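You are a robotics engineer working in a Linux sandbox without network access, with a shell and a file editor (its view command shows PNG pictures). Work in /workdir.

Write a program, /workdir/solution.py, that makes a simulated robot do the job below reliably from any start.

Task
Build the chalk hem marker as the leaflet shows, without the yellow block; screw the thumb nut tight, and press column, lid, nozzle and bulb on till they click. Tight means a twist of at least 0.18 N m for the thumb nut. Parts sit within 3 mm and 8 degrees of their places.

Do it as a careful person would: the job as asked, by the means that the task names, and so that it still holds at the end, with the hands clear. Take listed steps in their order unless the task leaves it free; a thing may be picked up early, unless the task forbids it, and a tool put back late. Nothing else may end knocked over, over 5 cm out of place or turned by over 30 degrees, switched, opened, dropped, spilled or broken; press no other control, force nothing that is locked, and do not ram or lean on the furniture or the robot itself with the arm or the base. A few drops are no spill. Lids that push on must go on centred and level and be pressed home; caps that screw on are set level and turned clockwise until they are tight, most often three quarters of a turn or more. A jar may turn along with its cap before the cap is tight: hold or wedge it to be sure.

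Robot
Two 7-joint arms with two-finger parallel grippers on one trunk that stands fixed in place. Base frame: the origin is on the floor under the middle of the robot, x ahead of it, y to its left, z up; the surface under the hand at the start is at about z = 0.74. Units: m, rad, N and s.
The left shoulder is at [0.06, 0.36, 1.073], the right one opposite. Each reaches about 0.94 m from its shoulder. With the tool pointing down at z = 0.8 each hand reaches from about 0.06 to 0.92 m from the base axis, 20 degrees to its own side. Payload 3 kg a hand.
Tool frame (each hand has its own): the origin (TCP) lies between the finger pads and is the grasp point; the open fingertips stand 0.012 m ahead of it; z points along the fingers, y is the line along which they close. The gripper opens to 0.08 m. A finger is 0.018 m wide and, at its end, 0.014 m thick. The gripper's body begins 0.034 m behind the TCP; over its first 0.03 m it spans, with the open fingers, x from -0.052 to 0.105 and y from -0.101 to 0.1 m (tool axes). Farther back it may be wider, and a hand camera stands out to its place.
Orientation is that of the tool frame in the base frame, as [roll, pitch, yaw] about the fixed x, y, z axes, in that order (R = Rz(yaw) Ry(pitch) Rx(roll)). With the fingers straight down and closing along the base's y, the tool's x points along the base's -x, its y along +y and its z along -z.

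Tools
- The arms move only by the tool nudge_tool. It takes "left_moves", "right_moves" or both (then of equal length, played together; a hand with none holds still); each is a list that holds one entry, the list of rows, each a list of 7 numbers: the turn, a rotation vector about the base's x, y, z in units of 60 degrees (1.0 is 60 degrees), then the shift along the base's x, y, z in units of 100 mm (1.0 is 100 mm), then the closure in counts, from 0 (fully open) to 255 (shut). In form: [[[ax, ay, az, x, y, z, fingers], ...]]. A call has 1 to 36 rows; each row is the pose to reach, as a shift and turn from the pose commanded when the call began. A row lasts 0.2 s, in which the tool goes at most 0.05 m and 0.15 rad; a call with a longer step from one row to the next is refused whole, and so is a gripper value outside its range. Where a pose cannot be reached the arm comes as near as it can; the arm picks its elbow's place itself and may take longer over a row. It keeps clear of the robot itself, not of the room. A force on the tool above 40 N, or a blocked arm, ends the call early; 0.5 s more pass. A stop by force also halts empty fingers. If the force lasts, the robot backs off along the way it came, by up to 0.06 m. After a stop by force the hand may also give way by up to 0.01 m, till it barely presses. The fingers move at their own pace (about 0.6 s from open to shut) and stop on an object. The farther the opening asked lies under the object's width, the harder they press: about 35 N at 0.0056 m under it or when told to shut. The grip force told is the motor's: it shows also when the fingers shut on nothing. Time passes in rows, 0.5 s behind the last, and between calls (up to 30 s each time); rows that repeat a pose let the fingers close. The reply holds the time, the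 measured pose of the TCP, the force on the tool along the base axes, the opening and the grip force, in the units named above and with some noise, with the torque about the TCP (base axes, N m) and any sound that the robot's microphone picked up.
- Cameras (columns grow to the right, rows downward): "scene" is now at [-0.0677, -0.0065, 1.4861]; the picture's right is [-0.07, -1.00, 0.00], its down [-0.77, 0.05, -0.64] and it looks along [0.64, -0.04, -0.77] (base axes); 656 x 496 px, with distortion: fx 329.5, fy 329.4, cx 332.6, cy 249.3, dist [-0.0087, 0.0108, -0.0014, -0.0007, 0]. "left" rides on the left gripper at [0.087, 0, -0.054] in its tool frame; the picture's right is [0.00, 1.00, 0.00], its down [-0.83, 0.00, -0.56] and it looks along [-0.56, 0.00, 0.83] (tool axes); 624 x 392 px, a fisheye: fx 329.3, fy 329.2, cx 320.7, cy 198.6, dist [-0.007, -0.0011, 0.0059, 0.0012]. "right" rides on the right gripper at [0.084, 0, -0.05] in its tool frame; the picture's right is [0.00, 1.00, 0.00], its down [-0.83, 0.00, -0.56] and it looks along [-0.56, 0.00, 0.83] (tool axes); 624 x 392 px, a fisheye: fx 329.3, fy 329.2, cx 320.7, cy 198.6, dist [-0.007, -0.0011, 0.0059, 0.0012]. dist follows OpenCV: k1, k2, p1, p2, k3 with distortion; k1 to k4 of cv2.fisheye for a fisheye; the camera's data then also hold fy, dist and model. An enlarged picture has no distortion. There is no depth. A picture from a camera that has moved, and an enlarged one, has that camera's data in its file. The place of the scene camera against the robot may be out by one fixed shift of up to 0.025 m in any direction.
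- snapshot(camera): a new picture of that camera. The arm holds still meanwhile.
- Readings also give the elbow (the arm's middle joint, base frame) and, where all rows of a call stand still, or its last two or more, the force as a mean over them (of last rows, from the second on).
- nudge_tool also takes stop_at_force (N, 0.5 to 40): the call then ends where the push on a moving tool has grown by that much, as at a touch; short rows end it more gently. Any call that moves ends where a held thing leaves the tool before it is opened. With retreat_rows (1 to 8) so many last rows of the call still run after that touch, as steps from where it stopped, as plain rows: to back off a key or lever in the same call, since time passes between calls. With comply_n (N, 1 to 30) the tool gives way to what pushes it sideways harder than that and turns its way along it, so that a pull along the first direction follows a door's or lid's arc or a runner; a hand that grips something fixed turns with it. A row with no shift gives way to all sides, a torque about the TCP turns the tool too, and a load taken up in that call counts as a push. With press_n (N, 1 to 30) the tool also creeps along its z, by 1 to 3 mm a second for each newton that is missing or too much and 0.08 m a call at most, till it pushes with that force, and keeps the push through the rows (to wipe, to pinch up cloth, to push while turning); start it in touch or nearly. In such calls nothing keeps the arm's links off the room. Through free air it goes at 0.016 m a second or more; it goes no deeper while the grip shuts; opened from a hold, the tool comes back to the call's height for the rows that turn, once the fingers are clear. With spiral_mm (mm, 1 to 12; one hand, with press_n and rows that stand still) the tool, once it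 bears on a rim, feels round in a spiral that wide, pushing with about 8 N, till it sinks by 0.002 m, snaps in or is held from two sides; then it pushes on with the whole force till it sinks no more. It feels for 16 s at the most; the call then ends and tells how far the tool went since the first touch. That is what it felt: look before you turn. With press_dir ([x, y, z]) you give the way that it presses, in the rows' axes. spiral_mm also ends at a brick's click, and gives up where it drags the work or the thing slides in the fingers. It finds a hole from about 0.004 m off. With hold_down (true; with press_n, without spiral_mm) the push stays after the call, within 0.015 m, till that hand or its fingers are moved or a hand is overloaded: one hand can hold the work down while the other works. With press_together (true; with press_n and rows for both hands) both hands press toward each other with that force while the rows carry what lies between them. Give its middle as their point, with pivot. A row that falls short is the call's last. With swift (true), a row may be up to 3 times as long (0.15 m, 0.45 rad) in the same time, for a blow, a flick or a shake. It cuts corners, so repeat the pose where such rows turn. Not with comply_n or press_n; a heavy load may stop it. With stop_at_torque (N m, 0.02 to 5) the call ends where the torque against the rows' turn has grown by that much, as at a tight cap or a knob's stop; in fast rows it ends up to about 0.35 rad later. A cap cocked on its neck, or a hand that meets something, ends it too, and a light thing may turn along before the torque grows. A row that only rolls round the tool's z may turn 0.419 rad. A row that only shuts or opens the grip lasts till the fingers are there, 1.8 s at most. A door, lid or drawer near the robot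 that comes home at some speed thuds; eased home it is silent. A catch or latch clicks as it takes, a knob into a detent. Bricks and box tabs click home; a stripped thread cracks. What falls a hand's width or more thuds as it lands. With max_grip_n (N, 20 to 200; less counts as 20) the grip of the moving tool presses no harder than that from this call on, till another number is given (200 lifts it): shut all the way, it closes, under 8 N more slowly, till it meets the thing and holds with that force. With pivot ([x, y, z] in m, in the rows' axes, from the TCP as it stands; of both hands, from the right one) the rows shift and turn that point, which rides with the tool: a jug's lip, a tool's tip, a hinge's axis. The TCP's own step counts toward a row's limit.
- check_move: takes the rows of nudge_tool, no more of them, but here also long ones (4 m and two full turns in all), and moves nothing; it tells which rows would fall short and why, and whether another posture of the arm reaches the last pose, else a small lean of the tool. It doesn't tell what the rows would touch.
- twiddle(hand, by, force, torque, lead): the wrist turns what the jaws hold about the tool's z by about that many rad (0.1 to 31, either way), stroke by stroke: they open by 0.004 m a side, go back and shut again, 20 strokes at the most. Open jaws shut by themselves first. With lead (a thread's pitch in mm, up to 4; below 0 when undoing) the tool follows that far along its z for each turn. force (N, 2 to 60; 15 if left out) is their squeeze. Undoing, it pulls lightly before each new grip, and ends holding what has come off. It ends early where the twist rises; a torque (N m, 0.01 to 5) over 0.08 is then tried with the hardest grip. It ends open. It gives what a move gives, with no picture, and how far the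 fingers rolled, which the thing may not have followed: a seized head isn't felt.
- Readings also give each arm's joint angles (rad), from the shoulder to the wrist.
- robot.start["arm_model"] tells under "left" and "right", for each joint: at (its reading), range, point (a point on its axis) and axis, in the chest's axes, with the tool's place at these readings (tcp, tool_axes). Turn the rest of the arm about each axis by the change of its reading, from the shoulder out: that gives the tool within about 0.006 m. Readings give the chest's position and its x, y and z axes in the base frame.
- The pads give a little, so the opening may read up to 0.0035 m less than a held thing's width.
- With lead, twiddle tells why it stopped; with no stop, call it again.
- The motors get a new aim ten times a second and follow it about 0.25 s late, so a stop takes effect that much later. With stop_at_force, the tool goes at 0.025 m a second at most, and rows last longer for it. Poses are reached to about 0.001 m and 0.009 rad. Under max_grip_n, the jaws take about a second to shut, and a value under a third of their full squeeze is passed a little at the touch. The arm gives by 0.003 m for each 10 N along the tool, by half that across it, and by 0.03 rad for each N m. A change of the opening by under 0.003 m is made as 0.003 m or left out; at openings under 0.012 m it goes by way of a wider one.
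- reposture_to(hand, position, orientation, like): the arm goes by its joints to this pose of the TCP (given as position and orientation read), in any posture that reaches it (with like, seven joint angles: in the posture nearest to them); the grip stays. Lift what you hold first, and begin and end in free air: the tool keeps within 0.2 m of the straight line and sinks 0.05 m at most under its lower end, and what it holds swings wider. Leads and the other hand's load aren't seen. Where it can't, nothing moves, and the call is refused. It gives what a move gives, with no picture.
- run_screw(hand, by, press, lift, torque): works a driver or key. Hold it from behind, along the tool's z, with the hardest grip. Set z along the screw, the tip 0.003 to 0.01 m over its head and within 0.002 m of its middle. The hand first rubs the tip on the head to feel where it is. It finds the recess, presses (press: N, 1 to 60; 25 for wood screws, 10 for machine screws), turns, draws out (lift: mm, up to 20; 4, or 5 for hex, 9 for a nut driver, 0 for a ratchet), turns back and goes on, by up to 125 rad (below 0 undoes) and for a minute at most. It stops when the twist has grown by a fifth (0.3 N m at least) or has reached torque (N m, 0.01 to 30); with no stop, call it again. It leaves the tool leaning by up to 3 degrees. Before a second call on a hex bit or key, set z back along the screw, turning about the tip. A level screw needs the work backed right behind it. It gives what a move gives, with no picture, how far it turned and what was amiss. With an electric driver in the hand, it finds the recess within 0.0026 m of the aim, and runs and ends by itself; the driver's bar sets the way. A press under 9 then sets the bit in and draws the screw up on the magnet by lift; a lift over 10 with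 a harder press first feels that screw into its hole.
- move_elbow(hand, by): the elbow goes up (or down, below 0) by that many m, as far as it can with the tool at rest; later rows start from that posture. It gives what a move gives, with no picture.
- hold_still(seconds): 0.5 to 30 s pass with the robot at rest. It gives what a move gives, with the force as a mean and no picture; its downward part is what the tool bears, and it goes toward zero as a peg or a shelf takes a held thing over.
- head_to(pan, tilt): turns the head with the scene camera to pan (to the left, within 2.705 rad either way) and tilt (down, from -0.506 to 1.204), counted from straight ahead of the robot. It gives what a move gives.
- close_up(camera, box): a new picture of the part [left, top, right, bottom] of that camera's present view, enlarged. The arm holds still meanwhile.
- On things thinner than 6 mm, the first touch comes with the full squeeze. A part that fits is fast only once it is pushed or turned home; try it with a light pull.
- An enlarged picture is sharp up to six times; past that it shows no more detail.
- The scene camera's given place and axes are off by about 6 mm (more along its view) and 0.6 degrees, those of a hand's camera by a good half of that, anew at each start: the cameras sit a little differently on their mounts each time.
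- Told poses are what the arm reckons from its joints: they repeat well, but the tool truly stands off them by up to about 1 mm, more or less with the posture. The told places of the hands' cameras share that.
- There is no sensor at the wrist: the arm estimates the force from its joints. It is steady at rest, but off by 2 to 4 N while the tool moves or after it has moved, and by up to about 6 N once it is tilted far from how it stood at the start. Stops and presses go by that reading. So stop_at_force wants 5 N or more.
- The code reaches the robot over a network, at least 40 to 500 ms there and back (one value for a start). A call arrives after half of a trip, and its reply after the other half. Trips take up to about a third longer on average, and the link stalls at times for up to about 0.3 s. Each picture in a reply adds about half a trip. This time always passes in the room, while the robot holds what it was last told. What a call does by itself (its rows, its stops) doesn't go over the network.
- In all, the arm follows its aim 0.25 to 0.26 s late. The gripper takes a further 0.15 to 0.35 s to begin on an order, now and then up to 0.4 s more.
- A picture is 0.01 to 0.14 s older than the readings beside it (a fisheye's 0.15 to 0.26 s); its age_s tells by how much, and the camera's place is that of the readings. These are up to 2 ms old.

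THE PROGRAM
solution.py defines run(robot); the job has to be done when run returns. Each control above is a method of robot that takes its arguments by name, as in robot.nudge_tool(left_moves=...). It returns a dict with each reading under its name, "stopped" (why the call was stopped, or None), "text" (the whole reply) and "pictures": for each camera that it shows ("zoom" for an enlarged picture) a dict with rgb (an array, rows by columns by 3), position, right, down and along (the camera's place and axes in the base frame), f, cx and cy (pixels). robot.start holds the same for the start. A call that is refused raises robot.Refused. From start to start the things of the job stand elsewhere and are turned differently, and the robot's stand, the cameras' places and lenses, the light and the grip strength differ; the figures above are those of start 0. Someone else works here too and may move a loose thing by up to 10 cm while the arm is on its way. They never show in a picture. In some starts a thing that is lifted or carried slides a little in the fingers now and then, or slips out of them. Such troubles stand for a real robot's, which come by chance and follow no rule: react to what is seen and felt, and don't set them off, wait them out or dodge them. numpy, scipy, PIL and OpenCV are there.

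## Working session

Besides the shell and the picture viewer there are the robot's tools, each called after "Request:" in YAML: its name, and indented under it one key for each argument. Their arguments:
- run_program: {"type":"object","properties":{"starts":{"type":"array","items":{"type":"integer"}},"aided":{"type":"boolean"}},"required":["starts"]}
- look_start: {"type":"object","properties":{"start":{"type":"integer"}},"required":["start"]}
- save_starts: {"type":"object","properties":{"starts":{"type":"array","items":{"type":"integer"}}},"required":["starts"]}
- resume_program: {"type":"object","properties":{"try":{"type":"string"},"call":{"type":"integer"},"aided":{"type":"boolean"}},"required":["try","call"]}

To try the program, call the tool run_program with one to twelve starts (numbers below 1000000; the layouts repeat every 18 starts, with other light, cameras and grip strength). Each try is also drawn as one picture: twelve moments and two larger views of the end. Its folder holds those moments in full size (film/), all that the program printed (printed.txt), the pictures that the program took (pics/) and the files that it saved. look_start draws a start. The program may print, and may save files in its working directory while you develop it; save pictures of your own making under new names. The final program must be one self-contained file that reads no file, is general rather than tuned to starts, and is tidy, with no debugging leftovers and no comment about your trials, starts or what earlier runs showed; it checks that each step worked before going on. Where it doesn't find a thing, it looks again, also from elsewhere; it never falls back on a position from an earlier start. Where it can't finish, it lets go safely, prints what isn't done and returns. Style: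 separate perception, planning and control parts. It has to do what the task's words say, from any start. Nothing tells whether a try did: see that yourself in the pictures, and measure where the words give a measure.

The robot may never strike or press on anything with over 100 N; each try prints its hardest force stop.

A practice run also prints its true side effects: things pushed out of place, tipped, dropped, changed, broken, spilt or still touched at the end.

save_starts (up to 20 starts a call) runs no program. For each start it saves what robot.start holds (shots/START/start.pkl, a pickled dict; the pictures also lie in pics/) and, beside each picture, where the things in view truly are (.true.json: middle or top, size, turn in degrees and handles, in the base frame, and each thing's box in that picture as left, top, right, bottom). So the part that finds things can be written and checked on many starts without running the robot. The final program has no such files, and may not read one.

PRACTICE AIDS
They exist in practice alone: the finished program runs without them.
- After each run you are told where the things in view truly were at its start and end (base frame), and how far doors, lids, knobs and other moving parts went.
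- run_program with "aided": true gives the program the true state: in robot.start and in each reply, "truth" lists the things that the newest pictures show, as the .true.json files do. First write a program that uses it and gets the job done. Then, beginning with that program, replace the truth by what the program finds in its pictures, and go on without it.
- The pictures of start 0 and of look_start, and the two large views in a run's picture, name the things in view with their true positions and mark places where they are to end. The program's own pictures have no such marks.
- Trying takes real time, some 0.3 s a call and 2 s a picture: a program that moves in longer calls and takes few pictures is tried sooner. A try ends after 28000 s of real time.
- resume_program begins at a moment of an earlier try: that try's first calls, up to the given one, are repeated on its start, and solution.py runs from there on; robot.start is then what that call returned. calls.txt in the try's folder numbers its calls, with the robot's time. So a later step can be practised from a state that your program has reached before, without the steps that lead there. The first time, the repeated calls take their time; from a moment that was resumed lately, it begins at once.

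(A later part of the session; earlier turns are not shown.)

```bash
cd /workdir; cat src/35_find.py
```

```text
# =============================================================================
# Perception: finding things
# =============================================================================

def mosaic(views):
    """One View of all that the first one shows, with the detail of the others (same camera pose)."""
    whole = copy.copy(views[0])
    scale = np.mean([view.f for view in views[1:]]) / whole.f
    whole.f, whole.centre, whole.size = whole.f * scale, whole.centre * scale, (whole.size * scale).astype(int)
    total, weights = 0, 0
    for k, view in enumerate(views):
        zoom = whole.f / view.f
        warp = np.c_[np.eye(2) * zoom, whole.centre - view.centre * zoom]
        inner = np.zeros(view.image.shape[:2], np.uint8)
        inner[2:-2, 2:-2] = 1
        weight = np.minimum(cv2.distanceTransform(inner, cv2.DIST_L1, 3), 20)
        weight = cv2.warpAffine(weight, warp, tuple(whole.size))[..., None] if k else 0.02
        total = total + weight * cv2.warpAffine(view.image, warp, tuple(whole.size), borderMode=cv2.BORDER_REPLICATE)
        weights = weights + weight
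    whole.image = total / weights
    return whole


def without_lines(view, width):
    """The view without light lines thinner than so many pixels, such as the board's grid."""
    plain = copy.copy(view)
    plain.image = cv2.morphologyEx(view.image, cv2.MORPH_OPEN, np.ones((width, width)))
    return plain


def peaks_of(image, side, count, least=0.0):
    """Rows and columns of the highest pixels that are the highest in a square round them."""
    peaks = np.argwhere((image == cv2.dilate(image, np.ones((side, side)))) & (image > least))
    return peaks[np.argsort(-image[tuple(peaks.T)])][:count]


def find_board(view):
    """The work board, by the sharp step from dark to light on all its four sides. Gives its Fit."""
    cell, yaws = 0.005, np.arange(-24, 25, 2) * DEG
    xs, ys = np.arange(0.1, 1.25, cell), np.arange(-0.85, 0.85, cell)
    grid = np.stack(np.broadcast_arrays(xs[:, None], ys, BOARD_TOP), -1)
    slope = np.array(np.gradient(np.log(view.sample(view.project(grid)).mean(2) + 1)))
    steepness = np.hypot(*slope)
    steps = slope * steepness / (steepness ** 2 + 0.03 ** 2)
    offsets = np.stack(np.meshgrid(*[np.arange(-95, 96) * cell] * 2, indexing="ij"), -1)
    responses = np.ones((len(yaws), len(xs), len(ys)))
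    for response, axes in zip(responses, turn(-yaws[:, None] * Z)[:, :2, :2]):
        for k, sign in itertools.product((0, 1), (1, -1)):
            beyond = (sign * offsets @ axes[k] - BOARD_HALF[k]) / (0.007 + 0.04 * BOARD_HALF[k])
            side = np.exp(-beyond ** 2) * (np.abs(offsets @ axes[1 - k]) < BOARD_HALF[1 - k])
            outward = np.tensordot(sign * axes[k], steps, 1)
            response *= cv2.filter2D(outward, -1, side / side.sum(), borderType=cv2.BORDER_CONSTANT).clip(0)
    poses = [frame(grid[row, column], turn(yaws[responses[:, row, column].argmax()] * Z))
             for row, column in peaks_of(responses.max(0), 9, 8)]
    return max((fit_board(view, pose) for pose in poses), key=lambda fit: fit.support)


def fit_board(view, pose):
    """Fits the board near a pose, whose distance from the camera may be well off."""
    view.grey = board_grey(view, World(pose))
    view = without_lines(view, 7)
    slack = [0.02] * 3 + [0.6 * DEG, 0.6 * DEG, 3 * DEG]
    ray = unit(view.camera[:3, 3] - pose[:3, 3])
    fits = [fit_pose(BOARD, shifted(pose, rise * ray), [view], slack, reach=0.015, prior=pose)
            for rise in (-0.025, 0, 0.025)]
    return max(fits, key=lambda fit: fit.support)


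def board_grey(view, world):
    """The board's colour in a view, as a white balance for its camera."""
    spots = carry(world.board, [(x, y, 0) for x in np.linspace(-0.15, 0.15, 31) for y in np.linspace(-0.39, 0.39, 79)])
    pixels = view.project(spots)
    seen = view.inside(pixels) & ~hidden(view.camera[:3, 3], spots, world.bodies() + view.hand_bodies)
    return np.median(view.sample(pixels[seen][None])[0], 0) if seen.sum() > 30 else view.grey


def find_leaflet(view, world):
    """The leaflet's pose, by its print and then by the lines between its panels."""
    light = view.image.mean(2)
    ink = np.minimum(cv2.morphologyEx(light, cv2.MORPH_BLACKHAT, np.ones((9, 9))) / light.clip(20), 0.15) / 0.15

    def best_pose(around, xs, ys, yaws, blur, inked, blank):
        soft, found = cv2.GaussianBlur(ink, (0, 0), blur), []
        shifts = np.array([(x, y, 0) for x in xs for y in ys])
        for rotation in turn(yaws[:, None] * DEG * Z):
            probes = carry(around, shifts[:, None] + carry(LEAFLET_SHEET, inked + blank) @ rotation.T)
            pixels = view.project(probes).astype(np.float32)
            seen = cv2.remap(soft, pixels[..., 0], pixels[..., 1], cv2.INTER_LINEAR)
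            scores = seen[:, :len(inked)].mean(1) - seen[:, len(inked):].mean(1)
            found.append((scores.max(), around @ frame(shifts[scores.argmax()], rotation)))
        return max(found, key=lambda entry: entry[0])[1]

    def lines(off):
        return [(0, y + off, z) for y in LEAFLET_COLUMNS for z in np.linspace(0.02, 0.27, 14)] \
            + [(0, y, z + off) for z in LEAFLET_ROWS for y in np.linspace(-0.195, 0.195, 22)]

    inside = [(0, y, z) for y in np.linspace(-0.2, 0.2, 16) for z in np.linspace(0.015, 0.29, 10)]
    around = [(0, y, z) for y in (-0.225, 0.225) for z in np.linspace(0.05, 0.29, 10)] \
        + [(0, y, 0.32) for y in np.linspace(-0.2, 0.2, 10)]
    pose = best_pose(shifted(world.board, -BOARD_THICKNESS * Z), np.arange(0.15, 0.42, 0.01),
                     np.arange(-0.3, 0.3, 0.01), np.arange(-28, 29, 4), 6, inside, around)
    steps = np.arange(-30, 31, 2) * MM
    return best_pose(pose, steps, steps, np.arange(-8, 8.1, 0.7), 1.2, lines(0), lines(5 * MM) + lines(-5 * MM))


@functools.lru_cache(None)
def attitudes(name, propped=False):
    """The rotations in which a part can rest on a level top, or propped up, in steps of yaw; upright ones first."""
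    shape, symmetry = SHAPES[name], SYMMETRY[name]
    hull = ConvexHull(shape.corners)
    planes = hull.equations
    depth = -(planes[:, :3] @ shape.points.mean(0) + planes[:, 3])
    feet = shape.points.mean(0) + depth[:, None] * planes[:, :3]
    stable = np.flatnonzero((feet @ planes[:, :3].T + planes[:, 3]).max(1) < 1e-7)
    downs, faces = [-Z], planes[stable[np.argsort(depth[stable])], :3]
    if propped:
        slants = np.linspace(0, np.pi, 9)
        faces = np.r_[faces, [(x, y, -np.cos(slant)) for slant in slants for x, y in disc(np.sin(slant), 16)]]
    for down in faces:
        alike = spins(symmetry)[:, :3, :3] @ down
        if name in TWO_WAY_UP:
            alike = np.r_[alike, alike * (1, 1, -1)]
        if (alike @ np.array(downs).T).max() < np.cos(14 * DEG):
            downs.append(down)
    count = 4 * int(np.clip(shape.radius / (4 * MM), 5, 9))
    rotations = []
    for down in downs:
        lay = turn(np.pi * X) if down[2] > 0.999 else swing(down, -Z)
        yaws = np.arange(count) * 2 * np.pi / count
        if abs(down[2]) > 0.999:
            yaws = yaws[:max(count // symmetry, 1)]
        rotations += [turn(yaw * Z) @ lay for yaw in yaws]
    return rotations


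@dataclass
class Sighting:
    name: str
    pose: np.ndarray
    score: float
    worth: float    # the score with a bonus for explaining more of the picture

    @property
    def middle(self):
        return carry(self.pose, SHAPES[self.name].middle)


def rate(name, pose, view, others=()):
    """How well a picture bears out a part at a pose, from 0 to 1: by its edges, and by its colours."""
    shape = SHAPES[name]
    size = view.pixel_size(carry(pose, shape.middle))
    matches = Matches(shape, pose, view, others, max(3.0, 0.6 * MM / size))
    eye = view.camera[:3, 3]
    pick = np.flatnonzero((np.sum(shape.point_normals * unit(carry(inverse(pose), eye) - shape.points), 1) > 0.2)
                          & (shape.point_colours > 0))
    pick = pick[::len(pick) // 150 + 1]
    points = carry(pose, shape.points[pick] + 0.3 * MM * shape.point_normals[pick])
    pixels = view.project(points)
    seen = view.inside(pixels) & ~hidden(eye, points, [(shape, pose), *others, *view.hand_bodies])
    if matches.count < 15 or seen.sum() <= 0.15 * len(pick):
        return 0.0
    inside = view.sample(pixels[seen][None]) / view.grey
    fill = colour_likeness(inside)[0, np.arange(seen.sum()), shape.point_colours[pick[seen]]].mean()
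    line = matches.line
    beside = line.pixels + line.normals * max(2.5, 1.5 * MM / size)
    beside_points = eye + view.rays(beside) * (size * view.f + 0.25)
    free = line.rim & ~hidden(eye, beside_points, [(shape, pose), *others, *view.hand_bodies])
    spill = 0.0
    if free.any() and MAIN_COLOUR[name] != "cream":
        outside = view.sample(beside[free][None]) / view.grey
        brighter = outside.max(2) / np.median(inside.max(2)).clip(0.05)
        no_shadow = ramp(brighter, 1.6, 1.2) if MAIN_COLOUR[name] == "black" else 1
        spill = np.mean(colour_likeness(outside)[..., COLOURS.index(MAIN_COLOUR[name])] * no_shadow)
    return float(matches.support(pose, max(1.0, 0.2 * MM / size)).mean() * np.sqrt(fill) * (1 - spill))


EDGE_WAYS = 8       # the directions that the coarse search tells apart


def edge_ways(line):
    """The direction across each point of an outline, as an index to the edge maps."""
    return np.round(np.arctan2(line.normals[:, 1], line.normals[:, 0]) * EDGE_WAYS / np.pi).astype(int) % EDGE_WAYS


def edge_maps(image):
    """For each direction, how much each pixel lies on an edge across it; and each pixel's steepest slope."""
    dx, dy = (cv2.Sobel(image, -1, k, 1 - k, scale=0.125) for k in (1, 0))
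    angles = np.linspace(0, np.pi, EDGE_WAYS, endpoint=False, dtype=np.float32)
    slopes = [np.linalg.norm(dx * np.cos(angle) + dy * np.sin(angle), axis=2) for angle in angles]
    strongest = np.max(slopes, 0)
    weight = strongest / (strongest + 0.04) * (strongest > 0.012)
    return [cv2.GaussianBlur((slope / (strongest + 1e-6)) ** 4 * weight, (0, 0), 0.9) for slope in slopes], strongest


def look_up(maps, channels, rows, columns):
    return maps[channels, np.clip(rows, 0, maps.shape[1] - 1), np.clip(columns, 0, maps.shape[2] - 1)]


class Finder:
    """Looks for loose parts in one view: colour suggests places, templates poses, and fits decide."""

    CELL = 1.2 * MM     # the size of a pixel in the coarse search
    SLIDE = 14          # how many of them a template slides each way

    def __init__(self, view, world, focus):
        self.view, self.world = view, world
        self.known = world.screens()
        self.zoom = min(view.pixel_size(focus) / self.CELL, 1.0)
        image = cv2.resize(view.image, None, fx=self.zoom, fy=self.zoom, interpolation=cv2.INTER_AREA)
        self.open, self.rim = self._open_ground(image.shape[:2])
        edges, strongest = edge_maps(cv2.morphologyEx(image, cv2.MORPH_OPEN, np.ones((3, 3))) / view.grey)
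        self.maps = np.concatenate([edges, colour_likeness(image / view.grey).transpose(2, 0, 1)])
        self.busy = cv2.dilate(((strongest > 0.04) & self.open).astype(np.uint8), np.ones((7, 7)))

    def _open_ground(self, size):
        """The pixels that show the table or a deck and nothing else that is known, and those of the board's rim."""
        mask = np.zeros(size, np.uint8)
        rows, columns = np.indices(mask.shape)
        ground = carry(inverse(self.world.board),
                       self.view.at_height(np.dstack([columns, rows]) / self.zoom, self.world.board[2, 3]))
        mask[(ground[..., 0] > -0.195) & (ground[..., 0] < 0.5) & (np.abs(ground[..., 1]) < 0.56)] = 1
        decks = [name for name in DECKS if "carriage" in self.world.poses]
        for shape, pose in self.world.bodies(decks) + self.view.hand_bodies:
            corners = carry(pose, shape.triangles)
            ahead = (carry(inverse(self.view.camera), corners)[..., 2] > 0.01).all(1)
            for triangle in (self.view.project(corners[ahead]) * self.zoom).round().astype(np.int32):
                cv2.fillConvexPoly(mask, triangle, 0)
        rim = np.abs((np.abs(ground[..., :2]) - BOARD_HALF).max(-1) - 0.002) < 0.006
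        return cv2.erode(mask, np.ones((5, 5))) > 0, cv2.dilate(rim.astype(np.uint8), np.ones((3, 3))) > 0

    def seeds(self, name, count):
        """Pixels about which the part's colour gathers."""
        shape, colour = SHAPES[name], COLOURS.index(MAIN_COLOUR[name])
        like = self.maps[EDGE_WAYS + colour] * self.open
        if MAIN_COLOUR[name] == "cream":
            like = like * self.busy * ~self.rim
        like = cv2.morphologyEx(like, cv2.MORPH_OPEN, np.ones((3, 3)))
        spread = np.clip(0.4 * shape.radius / self.CELL, 4, 14)
        mass = cv2.GaussianBlur(like, (0, 0), spread)
        return peaks_of(mass, 2 * int(2.2 * spread) + 1, count, 0.1)[:, ::-1] / self.zoom

    def guess(self, name, rotation, pixel, height):
        """The pose in which a part that rests at a height has its colour at a pixel, and the middle of that colour."""
        shape = SHAPES[name]
        tinted = rotation @ shape.points[shape.point_colours == COLOURS.index(MAIN_COLOUR[name])].mean(0)
        spot = self.view.at_height(pixel, height + tinted[2] - (shape.corners @ rotation[2]).min())
        return frame(spot - tinted, rotation), spot

    def guesses(self, name, pixel):
        """Resting poses that put the part's colour at a pixel; at the board's edge also tipped over it."""
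        shape, world = SHAPES[name], self.world
        for rotation in attitudes(name):
            pose, spot = self.guess(name, rotation, pixel, world.board[2, 3])
            yield pose
            if abs(world.off_board(spot)) < 0.7 * shape.radius + 5 * MM:
                local = carry(inverse(world.board), spot)[:2]
                axis = (np.abs(local) - BOARD_HALF).argmax()
                hinge = np.cross(Z, world.board[:3, axis] * np.sign(local[axis]))
                most = np.arcsin(min(BOARD_THICKNESS / shape.radius, 0.5))
                for angle in np.arange(most, 6 * DEG, -14 * DEG):
                    yield turned(pose, turn(angle * hinge), spot)
            for top, half in world.decks():
                pose, spot = self.guess(name, rotation, pixel, top[2, 3])
                if np.all(np.abs(carry(inverse(top), spot)[:2]) < half):
                    yield pose

    def grounded(self, name, pose):
        """The pose moved along the line of sight to where the part rests best, and how well it does."""
        ray = carry(pose, SHAPES[name].middle) - self.view.camera[:3, 3]
        lowest = carry(pose, SHAPES[name].corners)[:, 2].min() - self.world.board[2, 3]
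        levels = np.r_[0, np.linspace(-BOARD_THICKNESS, 0, 4)[:-1],
                       [top[2, 3] - self.world.board[2, 3] for top, _ in self.world.decks()]]
        poses = [shifted(pose, (level - lowest) * ray / min(ray[2], -0.02)) for level in levels]
        poises = poise(name, poses, self.world)
< truncated lines 275-315 >
...  (columns[:, None] + shifts)[:, None])
        weights = np.where(line.rim, 1.0, 0.5)
        scores = np.tensordot(weights / weights.sum(), values[:len(weights)], 1) * (0.2 + values[len(weights):].mean(0))
        row, column = np.unravel_index(scores.argmax(), scores.shape)
        pixel = view.project(carry(pose, shape.middle)) + shifts[[column, row]] / self.zoom
        return scores[row, column], self.on_ray(pose, shape.middle, pixel)

    def sighting(self, name, pixel):
        """The best Sighting of a part near a pixel."""
        shape, ranked = SHAPES[name], []
        slide = self.SLIDE + int(0.2 * shape.radius / self.CELL)
        for pose in self.guesses(name, pixel):
            score, pose = self.slid(name, pose, slide)
            ranked.append((score * usual(name, pose), pose))
        ranked = sorted(ranked, key=lambda entry: -entry[0])[:30]
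        ranked = [(score, *self.grounded(name, pose)) for score, pose in ranked]
        ranked.sort(key=lambda entry: -entry[0] * entry[2])
        tried, found = [], []
        for score, pose, _ in ranked:
            if len(tried) == 6 or (tried and score < 0.6 * ranked[0][0]):
                break
            if sum(angle_between(pose[:3, 2], other[:3, 2]) < 35 * DEG for other in tried) < (3 if found else 1):
                tried.append(pose)
                found.append(self.fitted(name, pose))
        return max(found, key=lambda sighting: sighting.worth)

    def fitted(self, name, pose):
        pose = fit_resting(name, pose, [self.view], self.world)
        score = rate(name, pose, self.view, self.known) * usual(name, pose) * poise(name, [pose], self.world)[0]
        return Sighting(name, pose, score, score * outline(SHAPES[name], pose, self.view, self.known).length ** 0.2)

    def again(self, name, pose):
        """The Sighting of a part that is thought to be near a pose."""
        return self.fitted(name, self.slid(name, pose, 8)[1])

    def search(self, names):
        """The best Sightings of the parts, no two in one place."""
        found = []
        for name in names:
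            rivals = sum(MAIN_COLOUR[name] == MAIN_COLOUR[other] for other in SYMMETRY if other not in self.world.poses)
            found += [self.sighting(name, pixel) for pixel in self.seeds(name, rivals + 2)]
        chosen = {}
        for sighting in sorted(found, key=lambda s: -s.score):
            if sighting.name not in chosen and sighting.score > SIGHTED and not any(
                    overlap(sighting, other) for other in chosen.values()):
                chosen[sighting.name] = sighting
        return chosen


class ProppedFinder(Finder):
    """Looks for parts that lean or lie on other things, and so may have any attitude."""

    def guesses(self, name, pixel):
        for rotation in attitudes(name, True):
            yield self.guess(name, rotation, pixel, self.world.board[2, 3])[0]

    def grounded(self, name, pose):
        return pose, 1.0

    def fitted(self, name, pose):
        """A free fit, which counts only as far as the part is in full view and above the ground."""
        view, found = self.view, fit_freely(name, pose, self.view, self.world)
        points = carry(found.pose, SHAPES[name].probes)
        shown = view.inside(view.project(points)) & ~hidden(view.camera[:3, 3], points, self.known + view.hand_bodies)
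        score = found.score * ramp(shown.mean(), 0.5, 0.85) * ramp(self.world.over_ground(points).min(), -6 * MM, -3 * MM)
        return Sighting(name, found.pose, score, score)


SIGHTED, FAIR, SURE = 0.35, 0.5, 0.65       # scores from which a part counts as seen, fairly seen and well seen


def find_parts(view, world, names, focus):
    """Adds those of the parts that a view shows to the world: the large ones first, as they hide others."""
    sightings = {}
    large = [[name] for name in ("base", "column", "carriage") if name in names]
    for group in large + [[name for name in names if [name] not in large]]:
        for name, sighting in (Finder(view, world, focus).search(group) if group else {}).items():
            world.poses[name], sightings[name] = sighting.pose, sighting
            inside = world.off_board(sighting.middle) < -SHAPES[name].radius
            plain = (inside and sighting.score > SURE and sighting.pose[2, 2] > 0.99
                     and lying_flat(name, sighting.pose, world) is not None)
            (world.doubtful.discard if plain else world.doubtful.add)(name)
    return sightings


def or_propped(name, sighting, view, world, focus):
    """A Sighting of a resting part, or if that is poor, a far better one of the part propped up; else None."""
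    score = sighting.score if sighting else 0
    if score < FAIR:
        other = ProppedFinder(view, world, focus).search([name]).get(name)
        if other and other.score > max(FAIR, score) + 0.1:
            return other
    return sighting if score > SIGHTED else None


def locate(name, view, world):
    """The Sighting of a part in a view of its last known place, or None."""
    scene = view, world.without([name]), world.middle(name)
    finder = Finder(*scene)
    best = finder.again(name, world.poses[name])
    for other in finder.search([name]).values():
        if other.worth > best.worth * (1 if name in world.doubtful else 1.15):
            best = other
    return or_propped(name, best, *scene)


def fit_freely(name, pose, view, world):
    """The Sighting of a part near a pose, with no thought of how it rests."""
    others, slack = world.screens([name]), [5 * MM] * 3 + [10 * DEG] * 3
    fits = [fit_pose(SHAPES[name], pose, [view], slack, others, reach) for reach in (2 * MM, 6 * MM)]
    score, pose = max(((rate(name, fit.pose, view, others), fit.pose) for fit in fits), key=lambda entry: entry[0])
    return Sighting(name, pose, score, score)


@functools.lru_cache(None)
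def lookalikes(name):
    """Quarter turns of a part, in its own frame, after which it fills much the same room though it lies otherwise."""
    shape, found = SHAPES[name], [np.eye(4)]
    tree = cKDTree(shape.points)
    for rotation in Rotation.create_group("O").as_matrix():
        motion = turned(np.eye(4), rotation, shape.points.mean(0))
        if np.mean(tree.query(carry(motion, shape.points))[0] < 5 * MM) > 0.75 \
                and all(apart(name, motion, other) > 3 * MM for other in found):
            found.append(motion)
    return found


def fit_in_both(name, guesses, views, world):
    """The Sightings of a part in two views, from the guess or its lookalike that suits both best."""
    def pair_from(pose):
        return [fit_freely(name, pose, view, world) for view in views]

    def merit(pair):
        return sum(sighting.score for sighting in pair)

    best = max(map(pair_from, guesses), key=merit)
    if merit(best) < 1.6:
        start = max(best, key=lambda sighting: sighting.score).pose
        rivals = [pair_from(start @ motion) for motion in lookalikes(name)]
        rivals = [pair_from(max(pair, key=lambda sighting: sighting.score).pose) for pair in rivals]
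        best = max([best] + rivals, key=lambda pair: merit(pair) + 0.1 * (pair is best))
    return best


def at_depth_of(pose, known, point, view):
    """A fitted pose, moved along the line of sight till one of its points is as far off as in a known pose.

    A picture tells depth only by size, and that far less well than the place across it.
    """
    ray = unit(carry(pose, point) - view.camera[:3, 3])
    return shifted(pose, ray * (ray @ (carry(known, point) - carry(pose, point))))


def anchored(pose, known, point, view, sideways=0.16):
    """Like at_depth_of, where the height is known; the known place counts by the weight sideways."""
    ray, miss = unit(carry(pose, point) - view.camera[:3, 3]), carry(known, point) - carry(pose, point)
    weighted = ray * (sideways, sideways, 1)
    step = ray * (weighted @ miss) / (weighted @ ray + 0.1)
    return shifted(pose, np.r_[step[:2], miss[2]])


def as_before(name, known, sighting, view, world):
    """A part's known pose made finer by a Sighting of it, or None if the view shows it to lie otherwise."""
    for fit in (sighting, fit_freely(name, known, view, world)):
        steady = at_depth_of(fit.pose, known, SHAPES[name].middle, view)
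        close = apart(name, steady, known) < 5 * MM and apart(name, fit.pose, known) < 0.012
        if close and fit.score > 0.85 * sighting.score:
            return steady
    return None


def settled(name, pose):
    """The pose tipped into the nearest attitude in which the part can rest on a level top."""
    ups = np.array([rotation[2] for rotation in attitudes(name)]) @ spins(SYMMETRY[name])[:, :3, :3]
    ups = np.concatenate([ups, ups * (1, 1, -1)] if name in TWO_WAY_UP else [ups]).reshape(-1, 3)
    up = ups[(ups @ pose[2, :3]).argmax()]
    return turned(pose, swing(pose[:3, :3] @ up, Z), carry(pose, SHAPES[name].middle))


def lying_flat(name, pose, world):
    """The pose in which a part lies flat on the board or on the table, if it is close to this one; else None."""
    shape = SHAPES[name]
    rest = world.rested(shape, settled(name, pose))
    close = angle_between(rest[:3, 2], pose[:3, 2]) < 4 * DEG and abs((rest - pose)[2, 3]) < 3.5 * MM
    return rest if close and poise(name, [rest], world)[0] > 0.95 else None


def fit_held(shape, hold, view, others, wobble):
    """Fits a part between the fingers, where it may have slid or swung. Gives a Fit in the tool's frame.

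    wobble is how far it may lean against the pads.
    """
    tool = view.tool
    slack = [2 * MM, 0.7 * MM, 1.5 * MM, wobble, 5 * DEG, wobble]
    down = -tool[2, :3] * (1, 0, 1)
    slips = [(down * drop + aside * X, swung) for drop in (0, 5, 10, 16, 22) for aside in (0, -5, 5)
             for swung in (0, -14, 14) if drop <= 5 or not aside]
    starts = [(tool @ frame(slide * MM, turn(swung * DEG * Y)) @ hold, 0.005 * (np.linalg.norm(slide) + abs(swung)))
              for slide, swung in slips]
    starts.sort(key=lambda start: start[1])
    best = fit_from_starts(shape, starts, view, slack, others, enough=0.72, axes=tool[:3, :3],
                           pivot=carry(inverse(hold), PAD_MIDDLE * Z))
    steady = at_depth_of(best.pose, tool @ hold, np.zeros(3), view)
    slid = np.linalg.norm((steady - best.pose)[:3, 3]) > 2 * MM
    return replace(best, pose=inverse(tool) @ (best.pose if slid else steady))


def pushed(pose, view, steps):
    """Starts for fitting a thing that may have been pushed by some of these steps (mm) along the board."""
    ahead = unit(np.cross(Z, view.camera[:3, 0]))
    shifts = [sign * step * way for step in steps for way in (ahead, np.cross(Z, ahead)) for sign in (1, -1)]
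    return [(shifted(pose, shift * MM), 0.01 * np.linalg.norm(shift)) for shift in [0 * Z] + shifts]


def fit_built(name, pose, spot, view, others):
    """Fits a part of the marker, which keeps its height but may have been pushed; it is exact at the given spot."""
    point = carry(inverse(pose), spot)
    spin = 0.01 * DEG if SYMMETRY[name] == ROUND else 2 * DEG
    slack = [2 * MM, 2 * MM, 1.2 * MM, 0.6 * DEG, 0.6 * DEG, spin]
    fit = fit_from_starts(SHAPES[name], pushed(pose, view, (2.5, 5)), view, slack, others, 2 * MM, pivot=point)
    found = anchored(fit.pose, pose, point, view)
    return replace(fit, pose=turned(found, swing(found[:3, 2], Z), carry(found, point)))


MARKER_SEEN = 0.45      # the support from which such a fit is believed


def fit_marker(view, world):
    """Fits all that is built as one thing that may have been pushed and turned. Gives a Fit of the base."""
    base, finder = world.poses["base"], Finder(view, world, world.middle("base"))
    whole = Shape.joined([(SHAPES[name], inverse(base) @ world.poses[name]) for name in world.built])
    slack = [5 * MM, 5 * MM, 0.5 * MM, 0.2 * DEG, 0.2 * DEG, 6 * DEG]

    def starts():
        yield base, 0
        yield finder.shoved(whole, base, range(-24, 25, 2))[0], 0.02
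        for rough in finder.shoved(whole, base, range(-180, 180, 4), 3)[:6]:
            yield finder.shoved(whole, rough, range(-6, 7, 2))[0], 0.08 + 0.02 * abs(short_roll(base, rough))

    return fit_from_starts(whole, starts(), view, slack, world.screens(world.built), 5 * MM, 0.85)


def fit_on_guide(step, seat, view, others):
    """The best Sighting of a part at any height along its guide."""
    slack = [2 * MM, 2 * MM, 2 * MM, 3 * DEG, 3 * DEG, 0.01 * DEG if step.symmetry == ROUND else 3 * DEG]
    poses = [fit_pose(SHAPES[step.name], shifted(seat, height * MM * Z), [view], slack, others, 3 * MM).pose
             for height in np.arange(0, step.entry + 3, 4)]
    score, pose = max(((rate(step.name, pose, view, others), pose) for pose in poses), key=lambda entry: entry[0])
    return Sighting(step.name, pose, score, score)


def calibrate_mount(views):
    """Where a hand's camera truly sits, from views of the open pads in the tool's frame. Gives a Fit of the mount."""
    told = views[0].mount
    fits = [fit_pose(OPEN_PADS, frame(depth * MM * told[:3, 2]), views, [0.006] * 6, reach=5 * MM,
                     prior=np.eye(4), pivot=told[:3, 3]) for depth in (-12, -6, 0, 6, 12)]
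    best = max(fits, key=lambda fit: fit.support)
    return Fit(inverse(best.pose) @ told, best.support)


def overlap(first, second):
    """Whether two Sightings claim the same room."""
    a, b = (carry(s.pose, SHAPES[s.name].points[::3]) for s in (first, second))
    return max(np.mean(cKDTree(p).query(q)[0] < 4 * MM) for p, q in ((a, b), (b, a))) > 0.25


def usual(name, pose):
    """A little less than 1 for a pose in which such a part is seldom found."""
    if name in ("nozzle", "bulb"):
        return 1.0 if abs(pose[2, 2]) < 0.5 or pose[2, 2] > 0.97 else 0.85
    return 1.0 if pose[2, 2] > 0.75 else 0.85


def poise(name, poses, world):
    """How well a part would rest at each pose, from 0.4 to 1: on the ground, and with its weight held."""
    shape, poses = SHAPES[name], np.array(poses)
    points = shape.probes @ poses[:, :3, :3].transpose(0, 2, 1)
    distances = world.over_ground(points + poses[:, None, :3, 3])
    gaps = distances.min(1)
    touching = distances < np.maximum(gaps, 0)[:, None] + 1.5 * MM
    arms = (points - (poses[:, :3, :3] @ shape.points.mean(0))[:, None])[..., :2] @ disc(1, 8).T
    overhang = -np.where(touching[..., None], arms, -1).max(1).min(1)
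    return (1 - 0.4 * ramp(np.abs(gaps), 1 * MM, 6 * MM)) * (1 - 0.3 * ramp(overhang, 1.5 * MM, 6 * MM))


def fit_resting(name, pose, views, world):
    """Fits a loose part near a pose; away from the board's edge it keeps close to that pose's lean."""
    shape = SHAPES[name]
    at_edge = abs(world.off_board(carry(pose, shape.middle))) < shape.radius
    tip = 8 * DEG if at_edge else 2 * DEG
    slack = [5 * MM, 5 * MM, 1.5 * MM if at_edge else 0.8 * MM, tip, tip, 12 * DEG]
    return fit_pose(shape, pose, views, slack, world.screens([name]), 2 * MM + 0.06 * shape.radius).pose
```

```bash
cd /workdir; cat src/80_look.py
```

```text
# =============================================================================
# The job: looking, with cameras taken to where they see what is wanted
# =============================================================================

def box_points(middle, half):
    return middle + np.array(list(itertools.product((-1, 1), repeat=3))) * half


def levelled(board):
    return frame((*board[:2, 3], BOARD_TOP), turn(heading(board) * Z))


class Lookout:
    """Keeps the world up to date."""

    def __init__(self, rig):
        self.rig, self.world = rig, rig.world
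        self.false_leads = {name: [] for name in SYMMETRY}     # where a part seemed to be and was not

    def overview(self):
        """A sharp view of the whole table from the scene camera."""
        self.rig.park()
        regions = [box_points((0.125, 0, 0), (0.375, 0.5, 0)) + np.repeat([0, 0.28], 4)[:, None] * Z]
        regions += [box_points((x, y, 0), (0.15, 0.17, 0)) for x in (-0.12, 0.12) for y in (0.33, 0, -0.33)]
        view = mosaic([self.rig.scene.picture(np.eye(4), carry(self.world.board, region), 2) for region in regions])
        view.grey = self.rig.scene.grey = board_grey(view, self.world)
        return view

    def sight_board(self):
        """The board's rough pose; the head is turned if it does not show."""
        for head in (None, (0, 0.8), (0.3, 0.9), (-0.3, 0.9)):
            if head:
                self.rig.turn_head(*head)
            fit = find_board(self.rig.scene.picture(np.eye(4), box_points((0.62, 0, BOARD_TOP), (0.32, 0.62, 0))))
            if fit.support > SURE:
                return frame(fit.pose[:3, 3], turn(heading(fit.pose) * Z))
        raise Trouble("the work board is nowhere to be seen")

    def survey(self):
        """Finds the board, the leaflet and the parts, and brings the three cameras to agree."""
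        self.rig.park()
        rough, world, scene = self.sight_board(), self.world, self.rig.scene
        world.poses = {"rests": world.board}
        world.move(levelled(rough) @ inverse(world.board))
        view = self.overview()
        board = fit_board(view, rough).pose
        world.move(levelled(board) @ inverse(world.board))
        scene.mount = view.mount = world.board @ inverse(board) @ scene.mount
        world.poses["leaflet"] = find_leaflet(view, world)
        find_parts(view, world, list(SYMMETRY), world.board[:3, 3])
        if "base" not in world.poses:
            self.search("base")
        self.register()

    def register(self):
        """Calibrates the hands' cameras, and moves the world to where they see the base and the board."""
        world, views = self.world, []
        for arm in self.rig.arms.values():
            self.view_from(world.middle("base"), 0.27, ["base"], [view.camera[:3, 2] for view in views], arm=arm)
            wide = arm.picture(carry(world.board, box_points((0, 0, 0), (0.17, 0.41, 0))))
            arm.camera.grey = wide.grey = board_grey(wide, world)
            self.calibrate(arm)
            wide.mount = arm.camera.mount
            close = arm.picture(box_points(world.middle("base"), (0.11, 0.11, 0.01)))
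            views += [wide, close]
        found = locate("base", close, world)
        if not found:
            raise Trouble("the hands do not see the base")
        slack = [3 * MM] * 3 + [0.1 * DEG, 0.1 * DEG, 2 * DEG]
        base = fit_pose(SHAPES["base"], frame(found.pose[:3, 3], turn(heading(found.pose) * Z)),
                        views[1::2], slack, world.screens(["base"])).pose
        motion = frame(base[:3, 3] - world.poses["base"][:3, 3])
        motion[2, 3] = base[2, 3] - world.board[2, 3]
        board = fit_pose(BOARD, motion @ world.board, [without_lines(view, 5) for view in views[::2]],
                         [1 * MM] * 3 + [0.1 * DEG, 0.1 * DEG, 1 * DEG], world.bodies(), 6 * MM,
                         pivot=carry(inverse(world.board), base[:3, 3])).pose
        motion = turned(motion, turn((heading(board) - heading(world.board)) * Z), base[:3, 3])
        self.rig.move_world(motion)
        world.poses["base"] = frame(base[:3, 3], turn(heading(base) * Z))

    def calibrate(self, arm):
        pads = [box_points((0, y, 0.002), (0.012, 0.012, 0.012)) for y in (-0.045, 0.045)]
        views = [arm.picture(carry(arm.tool, pad), 14) for pad in pads]
        for view in views:
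            view.tool, view.hand_bodies = np.eye(4), []
        fit = calibrate_mount(views)
        NOTE(f"{arm.hand} camera: support {fit.support:.2f}", ((inverse(arm.camera.told) @ fit.pose)[:3, 3] / MM).round(1))
        arm.camera.mount = fit.pose

    def refresh(self):
        """Finds the marker and the loose parts anew; what has not moved keeps its finer pose."""
        world, view = self.world, self.overview()
        marker = fit_marker(view, world)
        if marker.support > MARKER_SEEN and apart("base", marker.pose, world.poses["base"]) > 4 * MM:
            world.correct("base", marker.pose)
        loose = [name for name in SYMMETRY if name not in world.built]
        before = {name: world.poses.pop(name) for name in loose if name in world.poses}
        trusted = set(loose) - world.doubtful
        found = find_parts(view, world, loose, world.board[:3, 3])
        for name, pose in before.items():
            if name in found and apart(name, found[name].pose, pose) < 5 * MM and name in trusted:
                world.poses[name] = pose
                world.doubtful.discard(name)
            elif name not in found or (name in trusted and found[name].score < SURE):
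                world.poses[name] = pose
                world.doubtful.add(name)
        NOTE("refresh", round(marker.support, 2), {name: (round(s.score, 2), name in before and round(apart(name, s.pose, before[name]) / MM)) for name, s in found.items()}, "missing", [name for name in loose if name not in world.poses])
        DRAW(view, world.bodies(), "refresh")

    def search(self, name):
        """Looks for a part that the scene camera does not show: where it fell, round the marker, then all over."""
        world = self.world
        spots = [np.r_[arm.lost_at[:2], world.board[2, 3]] for arm in self.rig.arms.values() if arm.lost_at is not None]
        spots += [world.middle("base")] * 3 if "base" in world.poses else []
        close = len(spots)
        spots += list(carry(world.board, [(x, y, 0) for y in (0.2, 0.42, -0.2, -0.42, 0) for x in (-0.07, 0.2)]))
        sides = []
        for k, spot in enumerate(spots):
            try:
                avoid, slant = (sides, 40 * DEG) if k < close else ((), 25 * DEG)
                arm = self.view_from(spot, 0.26, list(world.poses), avoid, slant)
                view = arm.picture(box_points(spot, (0.17, 0.17, 0)))
                sides.append(view.camera[:3, 2])
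                lead = or_propped(name, Finder(view, world, spot).search([name]).get(name), view, world, spot)
                NOTE("search", lead and (round(lead.score, 2), lead.middle.round(3)))
                DRAW(view, world.bodies() + ([(SHAPES[name], lead.pose)] if lead else []), "search")
                if lead and all(np.linalg.norm(lead.middle - other) > 0.01 for other in self.false_leads[name]):
                    world.poses[name] = lead.pose
                    world.doubtful.add(name)
                    self.study(name)
                    return
            except Trouble:
                continue
        self.false_leads[name].clear()
        raise Trouble(f"the {name} is nowhere to be seen")

    def close_view(self, arm, name):
        return arm.picture(box_points(self.world.middle(name), np.array([1, 1, 0.4]) * (SHAPES[name].radius + 0.02)), 0)

    def study(self, name):
        """Looks at a loose part from two sides, to be sure of how it lies."""
        world, views, guesses = self.world, [], []
        for _ in range(2):
            arm = self.view_from(world.middle(name), 0.13 + SHAPES[name].radius, [name],
                                 [view.camera[:3, 2] for view in views], 40 * DEG)
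            views.append(self.close_view(arm, name))
            sighting = locate(name, views[-1], world)
            if sighting:
                world.poses[name] = sighting.pose
                guesses.append(sighting.pose)
        pair = fit_in_both(name, guesses, views, world) if guesses else []
        NOTE("study", name, [(round(s.score, 2), round(angle_between(s.pose[:3, 2], Z) / DEG)) for s in pair], pair and DELTA(pair[0].pose, pair[1].pose))
        NOTE(*[DRAW(view, [(SHAPES[name], s.pose)], f"study {name} {s.score:.2f}") or "" for view, s in zip(views, pair)])
        if not pair or max(sighting.score for sighting in pair) < FAIR:
            self.false_leads[name].append(world.middle(name))
            del world.poses[name]
            raise Trouble(f"the {name} is not where it seemed to be")
        best, other = sorted(pair, key=lambda sighting: -sighting.score)
        agree = other.score > FAIR and apart(name, best.pose, other.pose) < 5 * MM
        world.poses[name] = midway(name, best.pose, other.pose) if agree else best.pose
        world.doubtful.discard(name)

    def inspect(self, arm, name):
        """Measures a loose part and its neighbours from where the hand is."""
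        world, shape, before = self.world, SHAPES[name], self.world.poses[name]
        view = self.close_view(arm, name)
        sighting = locate(name, view, world)
        NOTE("inspect", name, sighting and (round(sighting.score, 2), ((sighting.middle - world.middle(name)) / MM).round(1), round(angle_between(sighting.pose[:3, 2], Z) / DEG, 1)))
        if not sighting:
            DRAW(view, world.bodies(), f"{name} gone")
            del world.poses[name]
            raise Trouble(f"the {name} is not where it was")
        world.poses[name] = pose = sighting.pose
        rest = lying_flat(name, pose, world)
        if rest is not None:
            world.poses[name] = anchored(settled(name, pose), rest, shape.middle, view, 0)
        elif (steady := as_before(name, before, sighting, view, world)) is not None:
            world.poses[name] = steady
        else:
            world.doubtful.add(name)
        DRAW(view, world.bodies(), f"{name} {sighting.score:.2f}")
        near = [other for other in SYMMETRY if other in world.poses and other not in world.built + [name]
                and np.linalg.norm(world.middle(other) - world.middle(name)) < SHAPES[other].radius + 0.07]
        if near:
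            view = arm.picture(np.concatenate([carry(world.poses[other], SHAPES[other].corners) for other in near]), 25)
            for other in near:
                seen = Finder(view, world.without([other]), world.middle(other)).again(other, world.poses[other])
                if seen.score > SURE:
                    world.poses[other] = seen.pose

    def sight_held(self, arm, name):
        """Measures how a part sits between the fingers, unless it is squashed; tells whether it is there."""
        if name in SOFT and arm.gap < arm.cargo_width - 4 * MM:
            return arm.gripping
        shape, hold = arm.cargo
        core = shape.corners[np.linalg.norm(shape.corners[:, :2], axis=1) < 0.04]
        view = arm.picture(carry(arm.tool @ hold, core), 22, of_cargo=True)
        held = fit_held(shape, hold, view, self.world.screens(), (3 if name in SOFT else 1.5) * DEG)
        NOTE("held", name, round(held.support, 2), DELTA(hold, held.pose), "gap", arm.gap)
        DRAW(view, [(shape, view.tool @ held.pose)], f"{name} {held.support:.2f}")
        if held.support > SIGHTED:
            arm.cargo = shape, held.pose
        return held.support > SIGHTED

    def sight_seat(self, arm, step, hover):
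        """Measures a held part and what takes it, from near a pose that hovers over its seat."""
        world, guides = self.world, guide_spots(step, self.world)
        spots = np.concatenate(list(guides.values()))
        pose = plan_sight(arm.model, arm.camera.mount, hover, spots, Obstacles(world), world.bodies(guides),
                          arm.gap, arm.cargo)
        self.rig.lower_to(arm, pose)
        if not self.sight_held(arm, step.name):
            raise Trouble(f"the {step.name} does not show between the fingers")
        view = arm.picture(np.r_[spots, spots - 0.02 * Z], 25)
        self.follow_marker(arm, {name: points.mean(0) for name, points in guides.items()}, view)

    def find_marker(self, arm):
        """Measures where the marker stands as a whole, as seen from where the hand is."""
        world = self.world
        view = arm.picture(np.concatenate([carry(world.poses[name], SHAPES[name].corners) for name in world.built]), 25)
        fit = fit_marker(view, world)
        NOTE("marker", round(fit.support, 2), 0, DELTA(world.poses["base"], fit.pose))
        if fit.support > MARKER_SEEN:
            world.correct("base", fit.pose)
        DRAW(view, world.bodies(), f"marker {fit.support:.2f}")

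    def follow_marker(self, arm, spots, view):
        """Measures parts of the marker, each at a spot; the rest of the marker moves with the first."""
        world = self.world
        for name, spot in spots.items():
            guide = fit_built(name, world.poses[name], spot, view, world.screens([name]))
            if guide.support < FAIR:
                self.find_marker(arm)
                guide = fit_built(name, world.poses[name], spot, view, world.screens([name]))
            NOTE("guide", name, round(guide.support, 2), 0, DELTA(world.poses[name], guide.pose))
            if guide.support < SIGHTED:
                DRAW(view, world.bodies(), f"{name} gone")
                raise Trouble(f"the {name} is not where it was")
            if name == next(iter(spots)):
                world.correct(name, guide.pose)
            world.poses[name] = guide.pose
        DRAW(view, world.bodies(), f"guide {guide.support:.2f}")

    def view_guide(self, step):
        """Takes a hand to where it sees a step's guide, and measures the marker from there; gives its arm."""
        shape, half = SHAPES[step.name], step.entry * MM / 2
        arm = self.view_from(carry(seat_of(step, self.world), shape.middle + half * Z), 0.13 + shape.radius + half,
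                             [step.name, step.on], slant=40 * DEG)
        self.find_marker(arm)
        return arm

    def look_at_guide(self, step):
        """Looks for a part on its own guide. Gives the arm that looked, and whether the part is down in its place."""
        world, shape, arm = self.world, SHAPES[step.name], self.view_guide(step)
        seat = seat_of(step, world)
        view = arm.picture(np.r_[carry(seat, shape.corners), carry(seat, shape.corners + step.entry * MM * Z)], 25)
        sighting = fit_on_guide(step, seat, view, world.screens([step.name]))
        NOTE("on guide", round(sighting.score, 2), DELTA(seat, sighting.pose))
        DRAW(view, world.bodies([step.name]) + [(shape, sighting.pose)], f"{step.name} on guide {sighting.score:.2f}")
        if sighting.score < SIGHTED:
            return arm, False
        seated = (sighting.pose - seat)[2, 3] < step.play + 1.5 * MM
        world.poses[step.name] = shifted(sighting.pose, (seat - sighting.pose)[2, 3] * seated * Z)
        world.doubtful.discard(step.name)
        return arm, seated

    def confirm(self, arm, step):
        """Whether a part that was let go sits in its place; if it does not seem to, it is looked at from elsewhere."""
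        if self.check_seat(arm, step):
            return True
        arm = self.view_guide(step)
        self.world.poses[step.name] = seat_of(step, self.world)
        return self.check_seat(arm, step)

    def check_seat(self, arm, step):
        """Whether a part sits in its place, as seen from where the hand is."""
        world, shape = self.world, SHAPES[step.name]
        seat = world.poses[step.name]
        view = arm.picture(carry(seat, shape.corners), 25)
        slack = [1 * MM, 1 * MM, 2 * MM, 2 * DEG, 2 * DEG, 0.01 * DEG if step.symmetry == ROUND else 3 * DEG]
        fit = fit_from_starts(shape, pushed(seat, view, (2.5,)), view, slack, world.screens([step.name]), 2.5 * MM, 0.7)
        score = rate(step.name, fit.pose, view, world.screens([step.name]))
        NOTE("seated", step.name, round(fit.support, 2), round(score, 2), 0, DELTA(seat, fit.pose))
        DRAW(view, world.bodies([step.name]) + [(shape, fit.pose)], f"{step.name} seated {fit.support:.2f}")
        found = anchored(fit.pose, seat, shape.middle, view)
        if (score < SIGHTED or np.linalg.norm((found - seat)[:2, 3]) > 4 * MM or abs((fit.pose - seat)[2, 3]) > 4 * MM
                or angle_between(fit.pose[:3, 2], Z) > 6 * DEG):
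            return False
        world.poses[step.name] = turned(found, swing(found[:3, 2], Z), carry(found, shape.middle))
        world.poses[step.name][2, 3] = seat[2, 3]
        return True

    def review(self):
        """The steps whose parts, though they are out in the open, cannot be seen in their places from any side."""
        world, sides = self.world, []
        missed = [step for step in STEPS if step.name in ("nut", "jar", "lid", "nozzle", "pipe", "bulb")]
        while missed and len(sides) < 3:
            arm = self.view_from(world.middle("lid"), 0.22, world.built, sides, 48 * DEG)
            sides.append((arm.tool @ arm.camera.mount)[:3, 2])
            self.find_marker(arm)
            missed = [step for step in missed if not self.check_seat(arm, step)]
        return missed

    def view_from(self, target, distance, subjects, avoid=(), slant=34 * DEG, arm=None):
        """Takes a hand to where its camera sees a target on the subjects; gives its arm."""
        first = arm or self.rig.arm_for(target)
        for arm in [first] + [other for other in self.rig.arms.values() if other is not first and arm is None]:
            pose = plan_view(arm.model, arm.camera.mount, arm.tool, target, distance, Obstacles(self.world),
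                             self.world.bodies(subjects), OPEN, avoid, slant)
            if pose is not None:
                arm.opening = OPEN
                self.rig.go(arm, pose)
                return arm
        raise Trouble(f"no hand has a view of the {subjects[0]}")
```

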